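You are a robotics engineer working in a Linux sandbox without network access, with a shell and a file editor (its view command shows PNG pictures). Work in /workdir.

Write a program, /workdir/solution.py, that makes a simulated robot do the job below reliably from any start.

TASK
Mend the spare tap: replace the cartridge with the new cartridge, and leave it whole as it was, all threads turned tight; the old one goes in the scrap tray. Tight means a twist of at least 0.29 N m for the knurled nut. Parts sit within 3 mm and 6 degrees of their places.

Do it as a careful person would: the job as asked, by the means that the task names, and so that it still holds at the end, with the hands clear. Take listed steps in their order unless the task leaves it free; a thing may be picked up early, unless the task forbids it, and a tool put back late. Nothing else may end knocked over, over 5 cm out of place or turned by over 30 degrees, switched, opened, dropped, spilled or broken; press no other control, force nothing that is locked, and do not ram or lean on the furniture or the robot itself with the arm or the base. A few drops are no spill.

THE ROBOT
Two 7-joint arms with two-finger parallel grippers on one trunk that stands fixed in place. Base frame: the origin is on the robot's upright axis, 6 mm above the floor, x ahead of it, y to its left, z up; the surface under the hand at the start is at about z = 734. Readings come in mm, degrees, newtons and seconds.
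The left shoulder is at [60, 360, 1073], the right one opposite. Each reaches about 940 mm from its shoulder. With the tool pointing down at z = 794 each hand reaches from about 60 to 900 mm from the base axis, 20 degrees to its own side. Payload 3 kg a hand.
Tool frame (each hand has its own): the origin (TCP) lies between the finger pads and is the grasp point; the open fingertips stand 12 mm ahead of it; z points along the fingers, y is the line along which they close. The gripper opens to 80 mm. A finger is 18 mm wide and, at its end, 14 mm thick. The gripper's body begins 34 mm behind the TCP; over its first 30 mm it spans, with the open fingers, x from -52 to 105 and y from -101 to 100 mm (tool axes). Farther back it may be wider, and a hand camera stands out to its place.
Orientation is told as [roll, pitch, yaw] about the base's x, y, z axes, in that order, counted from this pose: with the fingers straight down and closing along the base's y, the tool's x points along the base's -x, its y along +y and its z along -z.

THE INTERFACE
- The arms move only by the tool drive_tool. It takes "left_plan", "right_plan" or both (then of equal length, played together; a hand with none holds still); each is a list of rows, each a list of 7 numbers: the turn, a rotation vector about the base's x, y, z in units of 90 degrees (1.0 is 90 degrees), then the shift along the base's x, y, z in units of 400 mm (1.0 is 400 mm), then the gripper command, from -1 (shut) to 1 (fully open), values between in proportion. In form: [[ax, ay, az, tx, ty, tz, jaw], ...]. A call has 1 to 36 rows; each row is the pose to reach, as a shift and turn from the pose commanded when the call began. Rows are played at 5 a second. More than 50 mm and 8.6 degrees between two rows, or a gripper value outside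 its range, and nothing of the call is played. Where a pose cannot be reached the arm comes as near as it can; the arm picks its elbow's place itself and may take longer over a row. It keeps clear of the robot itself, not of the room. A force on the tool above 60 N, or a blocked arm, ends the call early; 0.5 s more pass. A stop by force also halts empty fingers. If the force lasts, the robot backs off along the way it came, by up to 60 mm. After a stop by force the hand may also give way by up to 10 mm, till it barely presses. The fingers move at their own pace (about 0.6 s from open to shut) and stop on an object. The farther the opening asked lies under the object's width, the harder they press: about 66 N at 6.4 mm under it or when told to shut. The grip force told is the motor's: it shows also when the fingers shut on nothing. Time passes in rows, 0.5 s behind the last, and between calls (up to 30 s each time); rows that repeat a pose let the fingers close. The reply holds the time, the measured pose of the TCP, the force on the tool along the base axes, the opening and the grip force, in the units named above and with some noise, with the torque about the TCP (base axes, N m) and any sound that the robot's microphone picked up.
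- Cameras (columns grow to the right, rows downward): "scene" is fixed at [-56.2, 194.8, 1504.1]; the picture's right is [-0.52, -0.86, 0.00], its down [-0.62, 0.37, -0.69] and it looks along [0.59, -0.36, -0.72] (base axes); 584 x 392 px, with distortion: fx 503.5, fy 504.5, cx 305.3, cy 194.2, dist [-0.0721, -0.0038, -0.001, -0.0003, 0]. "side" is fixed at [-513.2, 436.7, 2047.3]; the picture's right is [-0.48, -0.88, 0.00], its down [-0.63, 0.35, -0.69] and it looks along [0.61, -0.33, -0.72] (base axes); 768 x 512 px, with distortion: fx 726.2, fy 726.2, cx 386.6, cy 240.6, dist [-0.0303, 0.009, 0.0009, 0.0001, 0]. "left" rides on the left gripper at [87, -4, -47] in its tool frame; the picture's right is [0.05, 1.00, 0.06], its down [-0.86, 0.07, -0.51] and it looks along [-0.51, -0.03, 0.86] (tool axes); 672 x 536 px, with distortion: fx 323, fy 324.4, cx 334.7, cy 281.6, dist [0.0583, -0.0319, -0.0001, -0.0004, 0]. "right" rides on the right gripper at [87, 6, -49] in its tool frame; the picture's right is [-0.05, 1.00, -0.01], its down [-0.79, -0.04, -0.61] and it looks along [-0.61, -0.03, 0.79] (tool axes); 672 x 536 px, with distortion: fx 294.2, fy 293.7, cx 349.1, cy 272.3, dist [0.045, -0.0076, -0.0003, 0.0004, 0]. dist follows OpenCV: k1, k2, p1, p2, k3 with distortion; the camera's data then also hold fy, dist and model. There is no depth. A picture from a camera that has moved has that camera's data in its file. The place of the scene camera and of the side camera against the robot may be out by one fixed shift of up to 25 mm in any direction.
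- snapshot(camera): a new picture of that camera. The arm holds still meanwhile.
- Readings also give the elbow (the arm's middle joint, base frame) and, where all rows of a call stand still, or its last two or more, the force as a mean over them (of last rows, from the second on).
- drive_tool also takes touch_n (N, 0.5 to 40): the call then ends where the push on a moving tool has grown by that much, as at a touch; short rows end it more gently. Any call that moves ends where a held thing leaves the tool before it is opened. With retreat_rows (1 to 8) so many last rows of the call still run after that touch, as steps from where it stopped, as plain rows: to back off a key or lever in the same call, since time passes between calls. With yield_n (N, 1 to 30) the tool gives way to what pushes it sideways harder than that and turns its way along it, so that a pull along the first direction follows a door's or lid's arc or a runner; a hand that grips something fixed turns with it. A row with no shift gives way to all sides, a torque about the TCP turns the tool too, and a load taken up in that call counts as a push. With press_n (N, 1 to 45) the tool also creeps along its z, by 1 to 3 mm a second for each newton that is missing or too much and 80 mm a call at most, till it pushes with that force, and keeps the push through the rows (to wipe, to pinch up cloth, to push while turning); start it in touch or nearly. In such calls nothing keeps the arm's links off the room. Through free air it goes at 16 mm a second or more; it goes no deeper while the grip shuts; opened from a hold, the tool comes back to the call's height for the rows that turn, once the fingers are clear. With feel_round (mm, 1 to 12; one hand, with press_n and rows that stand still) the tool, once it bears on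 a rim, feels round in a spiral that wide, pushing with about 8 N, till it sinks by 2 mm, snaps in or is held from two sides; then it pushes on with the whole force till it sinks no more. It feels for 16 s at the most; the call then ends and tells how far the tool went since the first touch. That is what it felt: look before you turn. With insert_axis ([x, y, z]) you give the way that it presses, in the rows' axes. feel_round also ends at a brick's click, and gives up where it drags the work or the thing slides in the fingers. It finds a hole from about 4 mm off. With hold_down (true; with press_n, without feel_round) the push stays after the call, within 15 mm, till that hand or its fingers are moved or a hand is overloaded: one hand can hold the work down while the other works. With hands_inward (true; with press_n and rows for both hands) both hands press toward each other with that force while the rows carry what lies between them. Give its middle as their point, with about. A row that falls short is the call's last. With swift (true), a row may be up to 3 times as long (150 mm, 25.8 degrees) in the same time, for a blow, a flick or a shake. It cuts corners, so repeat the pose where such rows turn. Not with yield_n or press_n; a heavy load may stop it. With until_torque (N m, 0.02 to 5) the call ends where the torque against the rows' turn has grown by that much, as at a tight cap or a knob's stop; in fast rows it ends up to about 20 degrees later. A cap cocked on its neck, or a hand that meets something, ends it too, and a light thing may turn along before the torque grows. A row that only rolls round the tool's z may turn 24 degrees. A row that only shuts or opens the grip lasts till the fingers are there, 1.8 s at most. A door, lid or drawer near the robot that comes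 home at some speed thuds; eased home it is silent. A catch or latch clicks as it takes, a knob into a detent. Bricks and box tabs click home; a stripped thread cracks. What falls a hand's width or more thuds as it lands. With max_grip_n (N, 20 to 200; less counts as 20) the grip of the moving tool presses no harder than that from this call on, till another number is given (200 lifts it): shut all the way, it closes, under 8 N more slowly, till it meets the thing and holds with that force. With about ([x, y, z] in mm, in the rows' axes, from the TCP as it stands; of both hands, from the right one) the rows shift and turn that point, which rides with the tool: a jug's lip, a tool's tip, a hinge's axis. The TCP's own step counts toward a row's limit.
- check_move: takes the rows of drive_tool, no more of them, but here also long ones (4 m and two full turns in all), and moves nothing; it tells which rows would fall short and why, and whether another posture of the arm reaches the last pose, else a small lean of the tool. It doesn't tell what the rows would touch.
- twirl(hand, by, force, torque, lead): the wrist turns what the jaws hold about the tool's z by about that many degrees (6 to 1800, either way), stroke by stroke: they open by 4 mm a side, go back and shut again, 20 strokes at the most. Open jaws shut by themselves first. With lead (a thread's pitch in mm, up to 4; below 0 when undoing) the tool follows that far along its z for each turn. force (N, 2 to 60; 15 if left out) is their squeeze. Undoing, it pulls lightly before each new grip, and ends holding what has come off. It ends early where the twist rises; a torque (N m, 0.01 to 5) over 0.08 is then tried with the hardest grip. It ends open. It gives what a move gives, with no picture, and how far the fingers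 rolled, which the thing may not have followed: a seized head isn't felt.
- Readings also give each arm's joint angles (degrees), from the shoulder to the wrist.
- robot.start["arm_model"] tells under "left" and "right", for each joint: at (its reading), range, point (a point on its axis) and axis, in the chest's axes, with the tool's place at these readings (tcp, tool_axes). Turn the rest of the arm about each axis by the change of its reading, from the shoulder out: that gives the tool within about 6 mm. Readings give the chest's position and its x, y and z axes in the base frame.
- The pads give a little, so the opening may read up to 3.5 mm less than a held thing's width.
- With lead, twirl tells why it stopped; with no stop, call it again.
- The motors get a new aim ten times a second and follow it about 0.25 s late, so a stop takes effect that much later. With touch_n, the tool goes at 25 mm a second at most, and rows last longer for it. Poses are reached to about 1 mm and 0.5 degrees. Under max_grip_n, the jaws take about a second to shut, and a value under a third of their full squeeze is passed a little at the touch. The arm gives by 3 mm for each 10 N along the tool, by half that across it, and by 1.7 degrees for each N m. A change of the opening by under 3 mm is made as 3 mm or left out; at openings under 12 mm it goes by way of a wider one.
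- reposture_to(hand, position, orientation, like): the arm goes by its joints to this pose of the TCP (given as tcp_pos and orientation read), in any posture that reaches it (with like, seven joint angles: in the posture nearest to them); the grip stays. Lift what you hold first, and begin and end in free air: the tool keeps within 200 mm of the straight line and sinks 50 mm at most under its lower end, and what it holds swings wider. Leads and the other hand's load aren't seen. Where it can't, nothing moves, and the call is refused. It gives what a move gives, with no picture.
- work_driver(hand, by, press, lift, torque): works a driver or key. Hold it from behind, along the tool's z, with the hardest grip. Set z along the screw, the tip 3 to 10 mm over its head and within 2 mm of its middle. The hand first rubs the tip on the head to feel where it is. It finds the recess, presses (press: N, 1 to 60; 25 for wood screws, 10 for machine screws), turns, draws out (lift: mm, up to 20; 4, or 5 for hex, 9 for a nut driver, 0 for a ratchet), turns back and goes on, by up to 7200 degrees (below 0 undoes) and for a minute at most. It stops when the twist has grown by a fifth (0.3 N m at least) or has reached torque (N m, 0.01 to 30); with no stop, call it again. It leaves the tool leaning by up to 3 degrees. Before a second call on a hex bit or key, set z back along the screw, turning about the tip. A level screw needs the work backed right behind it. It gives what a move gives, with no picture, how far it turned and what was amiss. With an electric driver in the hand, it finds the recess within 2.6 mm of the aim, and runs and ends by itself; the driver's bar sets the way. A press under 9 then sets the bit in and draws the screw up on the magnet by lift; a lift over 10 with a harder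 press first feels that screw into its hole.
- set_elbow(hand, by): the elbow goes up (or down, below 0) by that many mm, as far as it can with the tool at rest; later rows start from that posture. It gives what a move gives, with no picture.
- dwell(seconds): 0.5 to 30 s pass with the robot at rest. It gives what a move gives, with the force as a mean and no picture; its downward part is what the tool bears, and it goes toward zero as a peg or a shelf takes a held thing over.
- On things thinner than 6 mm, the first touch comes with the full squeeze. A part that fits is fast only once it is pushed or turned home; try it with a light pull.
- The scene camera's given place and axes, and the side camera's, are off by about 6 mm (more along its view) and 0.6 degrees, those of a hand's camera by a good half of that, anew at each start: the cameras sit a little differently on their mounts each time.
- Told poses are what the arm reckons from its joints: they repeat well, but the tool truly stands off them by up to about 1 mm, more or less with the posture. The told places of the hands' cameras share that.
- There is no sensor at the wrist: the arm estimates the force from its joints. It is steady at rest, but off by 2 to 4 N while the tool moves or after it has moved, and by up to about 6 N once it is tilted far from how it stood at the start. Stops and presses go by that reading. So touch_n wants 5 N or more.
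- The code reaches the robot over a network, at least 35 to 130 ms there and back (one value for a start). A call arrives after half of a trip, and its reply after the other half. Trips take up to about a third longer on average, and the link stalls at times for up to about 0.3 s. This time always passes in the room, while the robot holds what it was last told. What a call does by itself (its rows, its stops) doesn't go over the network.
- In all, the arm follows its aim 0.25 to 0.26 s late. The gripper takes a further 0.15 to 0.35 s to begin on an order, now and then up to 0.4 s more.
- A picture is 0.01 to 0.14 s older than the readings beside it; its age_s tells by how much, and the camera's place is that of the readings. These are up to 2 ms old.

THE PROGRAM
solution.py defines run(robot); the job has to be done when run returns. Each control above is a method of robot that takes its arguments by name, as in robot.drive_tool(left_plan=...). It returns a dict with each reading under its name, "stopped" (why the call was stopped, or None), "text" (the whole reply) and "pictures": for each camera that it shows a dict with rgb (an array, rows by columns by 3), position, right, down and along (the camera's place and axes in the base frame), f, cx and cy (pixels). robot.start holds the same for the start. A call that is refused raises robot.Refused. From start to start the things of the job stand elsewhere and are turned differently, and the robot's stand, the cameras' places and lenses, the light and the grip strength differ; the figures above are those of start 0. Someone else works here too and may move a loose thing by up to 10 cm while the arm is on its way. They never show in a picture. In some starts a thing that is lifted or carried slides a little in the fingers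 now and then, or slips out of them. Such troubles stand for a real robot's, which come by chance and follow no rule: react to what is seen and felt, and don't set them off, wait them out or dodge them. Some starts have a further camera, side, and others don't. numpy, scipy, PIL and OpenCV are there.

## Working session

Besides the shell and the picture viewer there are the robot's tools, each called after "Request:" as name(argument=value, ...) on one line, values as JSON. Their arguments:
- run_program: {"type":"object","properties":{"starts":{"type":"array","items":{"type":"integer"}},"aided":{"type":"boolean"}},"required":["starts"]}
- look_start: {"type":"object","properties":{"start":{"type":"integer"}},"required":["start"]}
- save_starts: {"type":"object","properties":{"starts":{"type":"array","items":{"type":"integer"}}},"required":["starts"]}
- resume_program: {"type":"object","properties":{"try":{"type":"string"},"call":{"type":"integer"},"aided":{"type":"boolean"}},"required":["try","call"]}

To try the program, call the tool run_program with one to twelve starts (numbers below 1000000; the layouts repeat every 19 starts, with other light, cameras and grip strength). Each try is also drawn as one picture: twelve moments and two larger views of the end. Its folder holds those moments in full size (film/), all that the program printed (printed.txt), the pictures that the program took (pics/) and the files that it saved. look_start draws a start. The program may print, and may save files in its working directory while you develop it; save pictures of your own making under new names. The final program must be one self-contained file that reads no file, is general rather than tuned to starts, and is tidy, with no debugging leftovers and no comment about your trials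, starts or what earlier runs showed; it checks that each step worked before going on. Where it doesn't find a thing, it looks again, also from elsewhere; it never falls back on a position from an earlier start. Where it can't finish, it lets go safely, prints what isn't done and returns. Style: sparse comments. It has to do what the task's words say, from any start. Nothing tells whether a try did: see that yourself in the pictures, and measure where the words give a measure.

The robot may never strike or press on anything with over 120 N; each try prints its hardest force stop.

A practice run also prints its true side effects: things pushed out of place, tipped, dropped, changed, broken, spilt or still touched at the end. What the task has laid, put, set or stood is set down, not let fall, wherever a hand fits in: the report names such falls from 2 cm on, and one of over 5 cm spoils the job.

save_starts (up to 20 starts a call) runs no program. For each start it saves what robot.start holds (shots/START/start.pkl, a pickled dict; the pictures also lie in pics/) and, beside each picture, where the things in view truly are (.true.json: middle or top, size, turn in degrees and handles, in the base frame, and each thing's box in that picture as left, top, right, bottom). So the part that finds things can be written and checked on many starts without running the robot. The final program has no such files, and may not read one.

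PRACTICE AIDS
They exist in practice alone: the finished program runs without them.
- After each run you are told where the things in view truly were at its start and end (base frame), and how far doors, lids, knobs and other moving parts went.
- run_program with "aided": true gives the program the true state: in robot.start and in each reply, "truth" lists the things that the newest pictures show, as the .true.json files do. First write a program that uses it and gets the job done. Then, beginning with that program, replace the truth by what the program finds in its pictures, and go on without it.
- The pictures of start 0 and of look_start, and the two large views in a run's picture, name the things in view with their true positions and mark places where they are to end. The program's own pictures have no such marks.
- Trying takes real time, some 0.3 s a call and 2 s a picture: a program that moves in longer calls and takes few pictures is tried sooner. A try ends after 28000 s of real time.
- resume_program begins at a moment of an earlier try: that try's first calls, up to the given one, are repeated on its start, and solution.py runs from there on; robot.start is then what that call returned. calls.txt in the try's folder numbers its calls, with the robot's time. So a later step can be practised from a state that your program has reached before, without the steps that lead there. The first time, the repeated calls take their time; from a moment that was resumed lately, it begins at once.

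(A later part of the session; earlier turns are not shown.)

Request:
run_program(starts=[83,84,85,86,87,88,89,1005], aided=true)

```text
start 83: the program ran to its end; ended at 1158 s after 598 calls; force stops 0; side effects: none; picture: runs/034_start83/film.png
truly, at the start (base frame, mm): new cartridge middle [577.0, 125.0, 782.0], turned -85.0 degrees; cover dome middle [443.0, 110.0, 847.0], turned -85.0 degrees; mixer handle middle [410.0, 107.0, 889.0], turned -85.0 degrees; scrap top [471.0, -24.0, 748.0], turned -92.0 degrees; scrap tray middle [471.0, -24.0, 756.0], turned -92.0 degrees; palm brush middle [426.0, -234.0, 778.0], turned -42.0 degrees; pink pump head middle [517.0, -243.0, 754.0], turned -69.0 degrees; pink soap bottle middle [630.0, -187.0, 793.0], turned -107.0 degrees; cream gift box right inner wall middle [442.0, 407.0, 745.0], turned to 0.0 degrees (shut 90.0, open 0.0); cream gift box right wall top middle [436.0, 438.0, 745.0], turned to 0.0 degrees (shut 90.0, open 0.0); green soap bottle middle [587.0, -291.0, 793.0], turned -85.0 degrees; cream gift box right outer wall middle [431.0, 470.0, 745.0], turned to -0.0 degrees (shut 90.0, open 0.0); cream gift box right front ear middle [346.0, 463.0, 745.0], turned to -0.0 degrees (shut 90.0, open 0.0); spare tap leaflet middle [718.0, 229.0, 876.0], turned -80.0 degrees; cream gift box right back ear middle [512.0, 492.0, 745.0], turned to 0.0 degrees (shut 90.0, open 0.0)
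truly, at the end (base frame, mm): new cartridge middle [441.0, 110.0, 850.0], turned -85.0 degrees; cover dome middle [443.0, 110.0, 847.0], turned -78.0 degrees; mixer handle middle [410.0, 107.0, 889.0], turned -85.0 degrees; cartridge middle [470.0, -24.0, 786.0], turned -110.0 degrees; scrap top [471.0, -24.0, 748.0], turned -92.0 degrees; cream gift box front wall middle [326.0, 576.0, 745.0], turned to 0.0 degrees (shut 90.0, open 0.0); cream gift box right front ear middle [346.0, 463.0, 745.0], turned to -0.0 degrees (shut 90.0, open 0.0); cream gift box middle [410.0, 590.0, 745.0], turned -80.0 degrees; cream gift box right outer wall middle [431.0, 470.0, 745.0], turned to -0.0 degrees (shut 90.0, open 0.0); drip grid middle [464.0, -526.0, 754.0], turned -97.0 degrees; cream gift box right wall top middle [436.0, 438.0, 745.0], turned to 0.0 degrees (shut 90.0, open 0.0); cream gift box left front ear middle [307.0, 689.0, 745.0], turned to -0.0 degrees (shut 90.0, open 0.0); cream gift box right inner wall middle [442.0, 407.0, 745.0], turned to 0.0 degrees (shut 90.0, open 0.0); cream gift box back wall middle [494.0, 605.0, 745.0], turned to -0.0 degrees (shut 90.0, open 0.0); cream gift box left outer wall middle [389.0, 711.0, 745.0], turned to -0.0 degrees (shut 90.0, open 0.0); cream gift box right back ear middle [512.0, 492.0, 745.0], turned to 0.0 degrees (shut 90.0, open 0.0)
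truly, parts that move: cream gift box right inner wall turns from 90 (shut) to 0 (open) degrees: 0 at the start, 0 to 0 on the way, 0 at the end; cream gift box right wall top turns from 90 (shut) to 0 (open) degrees: 0 at the start, 0 to 0 on the way, 0 at the end; cream gift box right outer wall turns from 90 (shut) to 0 (open) degrees: -0 at the start, -0 to -0 on the way, -0 at the end; cream gift box right front ear turns from 90 (shut) to 0 (open) degrees: -0 at the start, -0 to -0 on the way, -0 at the end; cream gift box right back ear turns from 90 (shut) to 0 (open) degrees: 0 at the start, 0 to 0 on the way, 0 at the end; cream gift box right lid wing turns from 90 (shut) to 0 (open) degrees: 0 at the start, 0 to 0 on the way, 0 at the end; cream gift box back wall turns from 90 (shut) to 0 (open) degrees: -0 at the start, -0 to -0 on the way, -0 at the end; cream gift box lid turns from 90 (shut) to 0 (open) degrees: -0 at the start, -0 to -0 on the way, -0 at the end
The tap is mended.
calls 598 t 1157.6 cpu 151

start 84: the program ran to its end; ended at 2337 s after 1006 calls; force stops 0; side effects: none; picture: runs/034_start84/film.png
truly, at the start (base frame, mm): new cartridge middle [533.0, 194.0, 787.0], turned -62.0 degrees; cover dome middle [579.0, 63.0, 857.0], turned -93.0 degrees; mixer handle middle [543.0, 64.0, 901.0], turned -93.0 degrees; scrap top [600.0, -63.0, 750.0], turned -104.0 degrees; scrap tray middle [600.0, -63.0, 758.0], turned -104.0 degrees; palm brush middle [490.0, -293.0, 782.0], turned -87.0 degrees; pink pump head middle [604.0, -296.0, 757.0], turned -53.0 degrees; pink soap bottle middle [733.0, -253.0, 795.0], turned -136.0 degrees; green soap bottle middle [664.0, -343.0, 795.0], turned -112.0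 degrees; spare tap leaflet middle [806.0, 47.0, 879.0], turned -88.0 degrees; cream gift box right front ear middle [595.0, 372.0, 747.0], turned to -0.0 degrees (shut 90.0, open 0.0); cream gift box front wall middle [510.0, 450.0, 747.0], turned to 0.0 degrees (shut 90.0, open 0.0)
truly, at the end (base frame, mm): new cartridge middle [577.0, 63.0, 859.0], turned -93.0 degrees; cover dome middle [579.0, 63.0, 857.0], turned 33.0 degrees; mixer handle middle [543.0, 64.0, 901.0], turned -93.0 degrees; cartridge middle [600.0, -63.0, 791.0], turned -176.0 degrees; scrap top [600.0, -63.0, 750.0], turned -104.0 degrees; cream gift box left front ear middle [427.0, 529.0, 747.0], turned to -0.0 degrees (shut 90.0, open 0.0); cream gift box left inner wall middle [432.0, 639.0, 747.0], turned to 0.0 degrees (shut 90.0, open 0.0); cream gift box left wall top middle [455.0, 618.0, 747.0], turned to 0.0 degrees (shut 90.0, open 0.0); cream gift box left outer wall middle [479.0, 595.0, 747.0], turned to -0.0 degrees (shut 90.0, open 0.0); drip grid middle [514.0, -480.0, 758.0], turned -89.0 degrees
truly, parts that move: cream gift box right front ear turns from 90 (shut) to 0 (open) degrees: -0 at the start, -0 to -0 on the way, -0 at the end; cream gift box front wall turns from 90 (shut) to 0 (open) degrees: 0 at the start, 0 to 0 on the way, 0 at the end; cream gift box left front ear turns from 90 (shut) to 0 (open) degrees: -0 at the start, -0 to -0 on the way, -0 at the end; cream gift box right outer wall turns from 90 (shut) to 0 (open) degrees: -0 at the start, -0 to -0 on the way, -0 at the end; cream gift box right wall top turns from 90 (shut) to 0 (open) degrees: 0 at the start, 0 to 0 on the way, 0 at the end; cream gift box right inner wall turns from 90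 (shut) to 0 (open) degrees: 0 at the start, 0 to 0 on the way, 0 at the end; cream gift box right back ear turns from 90 (shut) to 0 (open) degrees: 0 at the start, 0 to 0 on the way, 0 at the end; cream gift box back wall turns from 90 (shut) to 0 (open) degrees: -0 at the start, -0 to -0 on the way, -0 at the end
The tap is mended.
calls 1006 t 2336.5 cpu 629

start 85: the program ran to its end; ended at 1462 s after 653 calls; force stops 0; side effects: none; picture: runs/034_start85/film.png
truly, at the start (base frame, mm): new cartridge middle [617.0, 56.0, 778.0], turned -154.0 degrees; cover dome middle [551.0, 84.0, 847.0], turned -89.0 degrees; mixer handle middle [516.0, 83.0, 891.0], turned -89.0 degrees; scrap top [564.0, -76.0, 741.0], turned -86.0 degrees; palm brush middle [488.0, -234.0, 770.0], turned -68.0 degrees; scrap tray middle [564.0, -76.0, 749.0], turned -86.0 degrees; pink pump head middle [592.0, -268.0, 748.0], turned -98.0 degrees; cream gift box right front ear middle [517.0, 412.0, 738.0], turned to -0.0 degrees (shut 90.0, open 0.0); green soap bottle middle [673.0, -324.0, 786.0], turned -97.0 degrees; spare tap leaflet middle [825.0, 157.0, 870.0], turned -75.0 degrees
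truly, at the end (base frame, mm): new cartridge middle [549.0, 84.0, 849.0], turned -89.0 degrees; cover dome middle [551.0, 84.0, 847.0], turned -142.0 degrees; mixer handle middle [516.0, 83.0, 891.0], turned -89.0 degrees; cartridge middle [560.0, -75.0, 781.0], turned -94.0 degrees; scrap top [564.0, -76.0, 741.0], turned -86.0 degrees; cream gift box left front ear middle [335.0, 553.0, 738.0], turned to -0.0 degrees (shut 90.0, open 0.0); cream gift box left outer wall middle [380.0, 624.0, 738.0], turned to -0.0 degrees (shut 90.0, open 0.0); cream gift box left wall top middle [355.0, 644.0, 738.0], turned to 0.0 degrees (shut 90.0, open 0.0); cream gift box front wall middle [425.0, 482.0, 738.0], turned to 0.0 degrees (shut 90.0, open 0.0); cream gift box left inner wall middle [330.0, 663.0, 738.0], turned to 0.0 degrees (shut 90.0, open 0.0); cream gift box middle [477.0, 549.0, 738.0], turned -38.0 degrees; drip grid middle [512.0, -521.0, 749.0], turned -71.0 degrees
truly, parts that move: cream gift box right front ear turns from 90 (shut) to 0 (open) degrees: -0 at the start, -0 to -0 on the way, -0 at the end; cream gift box front wall turns from 90 (shut) to 0 (open) degrees: 0 at the start, 0 to 0 on the way, 0 at the end; cream gift box right wall top turns from 90 (shut) to 0 (open) degrees: 0 at the start, 0 to 0 on the way, 0 at the end; cream gift box right outer wall turns from 90 (shut) to 0 (open) degrees: -0 at the start, -0 to -0 on the way, -0 at the end; cream gift box right inner wall turns from 90 (shut) to 0 (open) degrees: 0 at the start, 0 to 0 on the way, 0 at the end; cream gift box right back ear turns from 90 (shut) to 0 (open) degrees: 0 at the start, 0 to 0 on the way, -0 at the end; cream gift box left front ear turns from 90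 (shut) to 0 (open) degrees: -0 at the start, -0 to -0 on the way, -0 at the end; cream gift box back wall turns from 90 (shut) to 0 (open) degrees: -0 at the start, -0 to -0 on the way, -0 at the end
The tap is mended.
calls 653 t 1462.4 cpu 709

start 86: the program ran to its end; ended at 725 s after 390 calls; force stops 0; side effects: none; picture: runs/034_start86/film.png
truly, at the start (base frame, mm): new cartridge middle [618.0, 300.0, 769.0], turned -148.0 degrees; cover dome middle [546.0, 83.0, 833.0], turned -91.0 degrees; mixer handle middle [514.0, 84.0, 873.0], turned -91.0 degrees; scrap top [562.0, -46.0, 736.0], turned -91.0 degrees; cream gift box right lid wing middle [595.0, 450.0, 733.0], turned to 0.0 degrees (shut 90.0, open 0.0); cream gift box right back ear middle [510.0, 468.0, 733.0], turned to 0.0 degrees (shut 90.0, open 0.0); palm brush middle [477.0, -266.0, 767.0], turned -121.0 degrees; pink soap bottle middle [659.0, -227.0, 781.0], turned -76.0 degrees; cream gift box right inner wall middle [406.0, 429.0, 733.0], turned to 0.0 degrees (shut 90.0, open 0.0); cream gift box right wall top middle [417.0, 459.0, 733.0], turned to 0.0 degrees (shut 90.0, open 0.0); scrap tray middle [562.0, -46.0, 743.0], turned -91.0 degrees; cream gift box right outer wall middle [428.0, 490.0, 733.0], turned to -0.0 degrees (shut 90.0, open 0.0); green soap bottle middle [655.0, -316.0, 781.0], turned -91.0 degrees; cream gift box lid middle [629.0, 548.0, 733.0], turned to -0.0 degrees (shut 90.0, open 0.0); cream gift box tuck flap middle [704.0, 520.0, 733.0], turned to -0.0 degrees (shut 90.0, open 0.0); cream gift box back wall middle [550.0, 576.0, 733.0], turned to -0.0 degrees (shut 90.0, open 0.0)
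truly, at the end (base frame, mm): new cartridge middle [545.0, 83.0, 835.0], turned -92.0 degrees; cover dome middle [546.0, 83.0, 833.0], turned -92.0 degrees; mixer handle middle [514.0, 84.0, 873.0], turned -91.0 degrees; cartridge middle [554.0, -45.0, 773.0], turned -94.0 degrees; scrap top [562.0, -46.0, 736.0], turned -91.0 degrees; cream gift box right front ear middle [351.0, 525.0, 733.0], turned to -0.0 degrees (shut 90.0, open 0.0); cream gift box right outer wall middle [428.0, 490.0, 733.0], turned to -0.0 degrees (shut 90.0, open 0.0); cream gift box front wall middle [389.0, 634.0, 733.0], turned to 0.0 degrees (shut 90.0, open 0.0); cream gift box right wall top middle [417.0, 459.0, 733.0], turned to 0.0 degrees (shut 90.0, open 0.0); cream gift box right inner wall middle [406.0, 429.0, 733.0], turned to 0.0 degrees (shut 90.0, open 0.0); drip grid middle [482.0, -507.0, 742.0], turned -72.0 degrees; cream gift box middle [469.0, 605.0, 733.0], turned -110.0 degrees
truly, parts that move: cream gift box right lid wing turns from 90 (shut) to 0 (open) degrees: 0 at the start, 0 to 0 on the way, 0 at the end; cream gift box right back ear turns from 90 (shut) to 0 (open) degrees: 0 at the start, 0 to 0 on the way, 0 at the end; cream gift box right inner wall turns from 90 (shut) to 0 (open) degrees: 0 at the start, 0 to 0 on the way, 0 at the end; cream gift box right wall top turns from 90 (shut) to 0 (open) degrees: 0 at the start, 0 to 0 on the way, 0 at the end; cream gift box right outer wall turns from 90 (shut) to 0 (open) degrees: -0 at the start, -0 to -0 on the way, -0 at the end; cream gift box lid turns from 90 (shut) to 0 (open) degrees: -0 at the start, -0 to -0 on the way, -0 at the end; cream gift box tuck flap turns from 90 (shut) to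 0 (open) degrees: -0 at the start, -0 to -0 on the way, -0 at the end; cream gift box back wall turns from 90 (shut) to 0 (open) degrees: -0 at the start, -0 to -0 on the way, -0 at the end
The tap is mended.
calls 390 t 725.3 cpu 53

start 87: the program ran to its end; ended at 1379 s after 663 calls; force stops 0; side effects: none; picture: runs/034_start87/film.png
truly, at the start (base frame, mm): new cartridge middle [436.0, 76.0, 768.0], turned -134.0 degrees; cover dome middle [499.0, -34.0, 831.0], turned -86.0 degrees; mixer handle middle [467.0, -37.0, 871.0], turned -86.0 degrees; scrap top [605.0, 136.0, 735.0], turned -166.0 degrees; pink soap bottle middle [644.0, -373.0, 780.0], turned -116.0 degrees; palm brush middle [497.0, -382.0, 768.0], turned -64.0 degrees; pink pump head middle [580.0, -430.0, 742.0], turned -85.0 degrees; green soap bottle middle [728.0, -398.0, 780.0], turned -30.0 degrees; cream gift box right lid wing middle [493.0, 306.0, 732.0], turned to 0.0 degrees (shut 90.0, open 0.0); scrap tray middle [605.0, 136.0, 743.0], turned -166.0 degrees; spare tap leaflet middle [816.0, -2.0, 864.0], turned -82.0 degrees; cream gift box right back ear middle [426.0, 361.0, 732.0], turned to 0.0 degrees (shut 90.0, open 0.0); cream gift box tuck flap middle [622.0, 318.0, 732.0], turned to -0.0 degrees (shut 90.0, open 0.0)
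truly, at the end (base frame, mm): new cartridge middle [498.0, -35.0, 834.0], turned -86.0 degrees; cover dome middle [499.0, -34.0, 831.0], turned -134.0 degrees; mixer handle middle [467.0, -37.0, 871.0], turned -85.0 degrees; cartridge middle [604.0, 134.0, 772.0], turned -92.0 degrees; scrap top [605.0, 136.0, 735.0], turned -166.0 degrees; cream gift box right front ear middle [312.0, 485.0, 732.0], turned to -0.0 degrees (shut 90.0, open 0.0); cream gift box front wall middle [395.0, 564.0, 732.0], turned to 0.0 degrees (shut 90.0, open 0.0); cream gift box right outer wall middle [363.0, 418.0, 732.0], turned to -0.0 degrees (shut 90.0, open 0.0); cream gift box middle [453.0, 501.0, 732.0], turned -137.0 degrees; cream gift box right wall top middle [339.0, 396.0, 732.0], turned to 0.0 degrees (shut 90.0, open 0.0); cream gift box right inner wall middle [316.0, 375.0, 732.0], turned to 0.0 degrees (shut 90.0, open 0.0)
truly, parts that move: cream gift box right lid wing turns from 90 (shut) to 0 (open) degrees: 0 at the start, 0 to 0 on the way, 0 at the end; cream gift box right back ear turns from 90 (shut) to 0 (open) degrees: 0 at the start, 0 to 0 on the way, 0 at the end; cream gift box tuck flap turns from 90 (shut) to 0 (open) degrees: -0 at the start, -0 to -0 on the way, -0 at the end; cream gift box right inner wall turns from 90 (shut) to 0 (open) degrees: 0 at the start, 0 to 0 on the way, 0 at the end; cream gift box right wall top turns from 90 (shut) to 0 (open) degrees: 0 at the start, 0 to 0 on the way, 0 at the end; cream gift box right outer wall turns from 90 (shut) to 0 (open) degrees: -0 at the start, -0 to -0 on the way, -0 at the end; cream gift box lid turns from 90 (shut) to 0 (open) degrees: -0 at the start, -0 to -0 on the way, -0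 at the end; cream gift box back wall turns from 90 (shut) to 0 (open) degrees: -0 at the start, -0 to -0 on the way, -0 at the end
The tap is mended.
calls 663 t 1378.8 cpu 371

start 88: the program ran to its end; ended at 2058 s after 970 calls; force stops 0; side effects: none; picture: runs/034_start88/film.png
truly, at the start (base frame, mm): new cartridge middle [557.0, -199.0, 771.0], turned 114.0 degrees; cover dome middle [468.0, -54.0, 832.0], turned -94.0 degrees; mixer handle middle [437.0, -52.0, 871.0], turned -94.0 degrees; scrap top [368.0, 64.0, 738.0], turned -145.0 degrees; pink soap bottle middle [536.0, -374.0, 783.0], turned -115.0 degrees; green soap bottle middle [607.0, -450.0, 783.0], turned -83.0 degrees; spare tap leaflet middle [747.0, -57.0, 867.0], turned -94.0 degrees; palm brush middle [361.0, -357.0, 769.0], turned -77.0 degrees; pink pump head middle [465.0, -494.0, 745.0], turned -119.0 degrees; cream gift box right inner wall middle [591.0, 291.0, 736.0], turned to 0.0 degrees (shut 90.0, open 0.0); cream gift box right wall top middle [570.0, 315.0, 736.0], turned to 0.0 degrees (shut 90.0, open 0.0); cream gift box right outer wall middle [549.0, 340.0, 736.0], turned to -0.0 degrees (shut 90.0, open 0.0); cream gift box right front ear middle [480.0, 291.0, 736.0], turned to -0.0 degrees (shut 90.0, open 0.0)
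truly, at the end (base frame, mm): new cartridge middle [467.0, -54.0, 834.0], turned -95.0 degrees; thrust ring middle [657.0, 602.0, 754.0], turned 88.0 degrees; knurled nut middle [450.0, -154.0, 751.0], turned 26.0 degrees; cover dome middle [573.0, -49.0, 757.0], turned -124.0 degrees; mixer handle middle [508.0, 77.0, 750.0], turned 149.0 degrees; cartridge middle [366.0, 65.0, 775.0], turned -96.0 degrees; scrap top [368.0, 64.0, 738.0], turned -145.0 degrees; cream gift box left inner wall middle [348.0, 574.0, 736.0], turned to 0.0 degrees (shut 90.0, open 0.0); cream gift box left wall top middle [369.0, 550.0, 736.0], turned to 0.0 degrees (shut 90.0, open 0.0); cream gift box left outer wall middle [390.0, 526.0, 736.0], turned to -0.0 degrees (shut 90.0, open 0.0); cream gift box left front ear middle [331.0, 465.0, 736.0], turned to -0.0 degrees (shut 90.0, open 0.0); drip grid middle [363.0, -635.0, 746.0], turned -78.0 degrees; palm brush middle [361.0, -357.0, 769.0], turned -77.0 degrees; pink pump head middle [465.0, -494.0, 745.0], turned -119.0 degrees; cream gift box left back ear middle [458.0, 575.0, 736.0], turned to 0.0 degrees (shut 90.0, open 0.0)
truly, parts that move: cream gift box right inner wall turns from 90 (shut) to 0 (open) degrees: 0 at the start, 0 to 0 on the way, 0 at the end; cream gift box right wall top turns from 90 (shut) to 0 (open) degrees: 0 at the start, 0 to 0 on the way, -0 at the end; cream gift box right outer wall turns from 90 (shut) to 0 (open) degrees: -0 at the start, -0 to -0 on the way, -0 at the end; cream gift box right front ear turns from 90 (shut) to 0 (open) degrees: -0 at the start, -0 to -0 on the way, -0 at the end; cream gift box front wall turns from 90 (shut) to 0 (open) degrees: 0 at the start,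 0 to 0 on the way, -0 at the end; cream gift box right back ear turns from 90 (shut) to 0 (open) degrees: 0 at the start, 0 to 0 on the way, -0 at the end; cream gift box left front ear turns from 90 (shut) to 0 (open) degrees: -0 at the start, -0 to -0 on the way, -0 at the end; cream gift box back wall turns from 90 (shut) to 0 (open) degrees: -0 at the start, -0 to -0 on the way, -0 at the end
Not done: fit the ring
calls 970 t 2057.8 cpu 510

start 89: the program ran to its end; ended at 927 s after 480 calls; force stops 0; side effects: none; picture: runs/034_start89/film.png
truly, at the start (base frame, mm): new cartridge middle [478.0, 142.0, 770.0], turned 151.0 degrees; cover dome middle [461.0, 54.0, 831.0], turned -85.0 degrees; mixer handle middle [430.0, 51.0, 870.0], turned -85.0 degrees; scrap top [484.0, -85.0, 738.0], turned -97.0 degrees; pink soap bottle middle [691.0, -238.0, 783.0], turned -70.0 degrees; green soap bottle middle [667.0, -340.0, 783.0], turned -44.0 degrees; spare tap leaflet middle [679.0, 142.0, 867.0], turned -83.0 degrees; pink pump head middle [523.0, -314.0, 745.0], turned -53.0 degrees; palm brush middle [465.0, -287.0, 767.0], turned -64.0 degrees; scrap tray middle [484.0, -85.0, 746.0], turned -97.0 degrees; cream gift box right inner wall middle [388.0, 422.0, 735.0], turned to 0.0 degrees (shut 90.0, open 0.0); cream gift box right wall top middle [387.0, 454.0, 735.0], turned to 0.0 degrees (shut 90.0, open 0.0); cream gift box right back ear middle [470.0, 496.0, 735.0], turned to 0.0 degrees (shut 90.0, open 0.0); cream gift box right lid wing middle [556.0, 509.0, 735.0], turned to 0.0 degrees (shut 90.0, open 0.0); cream gift box right outer wall middle [386.0, 486.0, 735.0], turned to -0.0 degrees (shut 90.0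, open 0.0)
truly, at the end (base frame, mm): new cartridge middle [460.0, 53.0, 833.0], turned -85.0 degrees; cover dome middle [461.0, 54.0, 831.0], turned -86.0 degrees; mixer handle middle [430.0, 51.0, 870.0], turned -85.0 degrees; cartridge middle [506.0, -100.0, 774.0], turned -71.0 degrees; scrap top [491.0, -91.0, 738.0], turned -70.0 degrees; drip grid middle [498.0, -479.0, 746.0], turned -83.0 degrees
truly, parts that move: cream gift box right inner wall turns from 90 (shut) to 0 (open) degrees: 0 at the start, 0 to 0 on the way, 0 at the end; cream gift box right wall top turns from 90 (shut) to 0 (open) degrees: 0 at the start, 0 to 0 on the way, 0 at the end; cream gift box right back ear turns from 90 (shut) to 0 (open) degrees: 0 at the start, 0 to 0 on the way, 0 at the end; cream gift box right lid wing turns from 90 (shut) to 0 (open) degrees: 0 at the start, 0 to 0 on the way, 0 at the end; cream gift box right outer wall turns from 90 (shut) to 0 (open) degrees: -0 at the start, -0 to -0 on the way, -0 at the end; cream gift box right front ear turns from 90 (shut) to 0 (open) degrees: -0 at the start, -0 to -0 on the way, -0 at the end; cream gift box back wall turns from 90 (shut) to 0 (open) degrees: -0 at the start, -0 to -0 on the way, -0 at the end; cream gift box lid turns from 90 (shut) to 0 (open) degrees: -0 at the start, -0 to -0 on the way, -0 at the end
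The tap is mended.
calls 480 t 927.3 cpu 123

start 1005: the program ran to its end; ended at 1134 s after 553 calls; force stops 0; side effects: none; picture: runs/034_start1005/film.png
truly, at the start (base frame, mm): new cartridge middle [572.0, 162.0, 783.0], turned -83.0 degrees; cover dome middle [575.0, -39.0, 852.0], turned -92.0 degrees; mixer handle middle [540.0, -38.0, 896.0], turned -92.0 degrees; scrap top [608.0, -187.0, 747.0], turned -87.0 degrees; cream gift box right back ear middle [623.0, 280.0, 744.0], turned to 0.0 degrees (shut 90.0, open 0.0); cream gift box right inner wall middle [530.0, 220.0, 744.0], turned to 0.0 degrees (shut 90.0, open 0.0); cream gift box right wall top middle [534.0, 252.0, 744.0], turned to 0.0 degrees (shut 90.0, open 0.0); cream gift box right lid wing middle [710.0, 279.0, 744.0], turned to 0.0 degrees (shut 90.0, open 0.0); cream gift box right outer wall middle [539.0, 284.0, 744.0], turned to -0.0 degrees (shut 90.0, open 0.0); cream gift box right front ear middle [457.0, 303.0, 744.0], turned to -0.0 degrees (shut 90.0, open 0.0); cream gift box back wall middle [641.0, 393.0, 744.0], turned to -0.0 degrees (shut 90.0, open 0.0); cream gift box lid middle [724.0, 381.0, 744.0], turned to -0.0 degrees (shut 90.0, open 0.0); spare tap leaflet middle [870.0, -6.0, 876.0], turned -107.0 degrees; palm brush middle [505.0, -391.0, 777.0], turned -89.0 degrees; cream gift box middle [556.0, 405.0, 744.0], turned -98.0 degrees; cream gift box tuck flap middle [803.0, 370.0, 744.0], turned to -0.0 degrees (shut 90.0, open 0.0)
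truly, at the end (base frame, mm): new cartridge middle [574.0, -39.0, 854.0], turned -91.0 degrees; cover dome middle [575.0, -39.0, 852.0], turned -91.0 degrees; mixer handle middle [540.0, -38.0, 896.0], turned -91.0 degrees; cartridge middle [604.0, -179.0, 787.0], turned 41.0 degrees; scrap top [609.0, -187.0, 747.0], turned -87.0 degrees; cream gift box left front ear middle [489.0, 531.0, 744.0], turned to -0.0 degrees (shut 90.0, open 0.0); palm brush middle [505.0, -391.0, 777.0], turned -89.0 degrees; drip grid middle [503.0, -609.0, 755.0], turned -80.0 degrees; cream gift box front wall middle [472.0, 417.0, 744.0], turned to 0.0 degrees (shut 90.0, open 0.0)
truly, parts that move: cream gift box right back ear turns from 90 (shut) to 0 (open) degrees: 0 at the start, 0 to 0 on the way, 0 at the end; cream gift box right inner wall turns from 90 (shut) to 0 (open) degrees: 0 at the start, 0 to 0 on the way, 0 at the end; cream gift box right wall top turns from 90 (shut) to 0 (open) degrees: 0 at the start, 0 to 0 on the way, 0 at the end; cream gift box right lid wing turns from 90 (shut) to 0 (open) degrees: 0 at the start, 0 to 0 on the way, 0 at the end; cream gift box right outer wall turns from 90 (shut) to 0 (open) degrees: -0 at the start, -0 to -0 on the way, -0 at the end; cream gift box right front ear turns from 90 (shut) to 0 (open) degrees: -0 at the start, -0 to -0 on the way, -0 at the end; cream gift box back wall turns from 90 (shut) to 0 (open) degrees: -0 at the start, -0 to -0 on the way, -0 at the end; cream gift box lid turns from 90 (shut) to 0 (open) degrees: -0 at the start, -0 to -0 on the way, -0 at the end
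The tap is mended.
calls 553 t 1134.5 cpu 276
```

```bash
cd /workdir && ls && ls runs | tail -20 && cat dev/build.sh && wc -l src/*.py
```

```text
dev
my
pics
runs
shots
solution.py
src
start0
032_start1002
032_start1003
032_start1004
032_start1005
032_start1006
032_start1007
032_start1008
032_start1009
032_start1010
032_start1011
033_start1003
033_start1005
034_start1005
034_start83
034_start84
034_start85
034_start86
034_start87
034_start88
034_start89
#!/bin/bash
# build.sh [extra files] : dev build with logging;  build.sh final : the tidy program alone
cd /workdir
if [ "$1" = final ]; then cat src/[a-z]_*.py > solution.py; else
( cat src/[a-z]_*.py; echo; echo "_TRACE_JOB='find_tap map_table measure_hold on_tap take_off set_down find pick put_on screw_on scrap fit park inspect shift press recover remove'.split()
_TRACE_TOP='see_standing see_part table_height likely_handles see_tray rib_contrast changed_spots'.split()"; cat dev/wrap.py "$@" ) > solution.py; fi
python3 -c "import ast;ast.parse(open('solution.py').read())" && wc -l solution.py
  556 src/a_vision.py
  188 src/b_hand.py
  178 src/c_bench.py
  650 src/d_job.py
 1572 total
```

```bash
cd /workdir && python3 dev/ev.py runs/034_start88 runs/034_start89 2>&1 | cut -c1-220 | head -80
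```

```text
== runs/034_start88
125 ** DROP nut park [1, -6, 150]
248 ** DROP ring put_on [27, 30, 150]
353 !! find ring ('it was not found') TRUE [657,602,754] y178 t90
== runs/034_start89
141 ** DROP ring park [-49, -69, 148]
188 find(3) ring = <[468,-51,755] y-160 t90 s0.43> TRUE [464,-53,754] y-160 t90
252 find(1) ring = <[460,-54,755] y19 t90 s0.42> TRUE [464,-53,754] y-160 t90
273 shifted ring TRUE [464,-53,754] y-160 t90
290 !! shift ring ('the fingers did not close on it') TRUE [471,-101,742] y-23 t0
301 find(1) ring = <[471,-101,739] y0 s0.30> TRUE [471,-101,742] y-23 t0
322 shifted ring TRUE [369,-66,738] y0 t0
332 find(1) ring = <[368,-66,735] y0 s0.57> TRUE [369,-66,738] y0 t0
```

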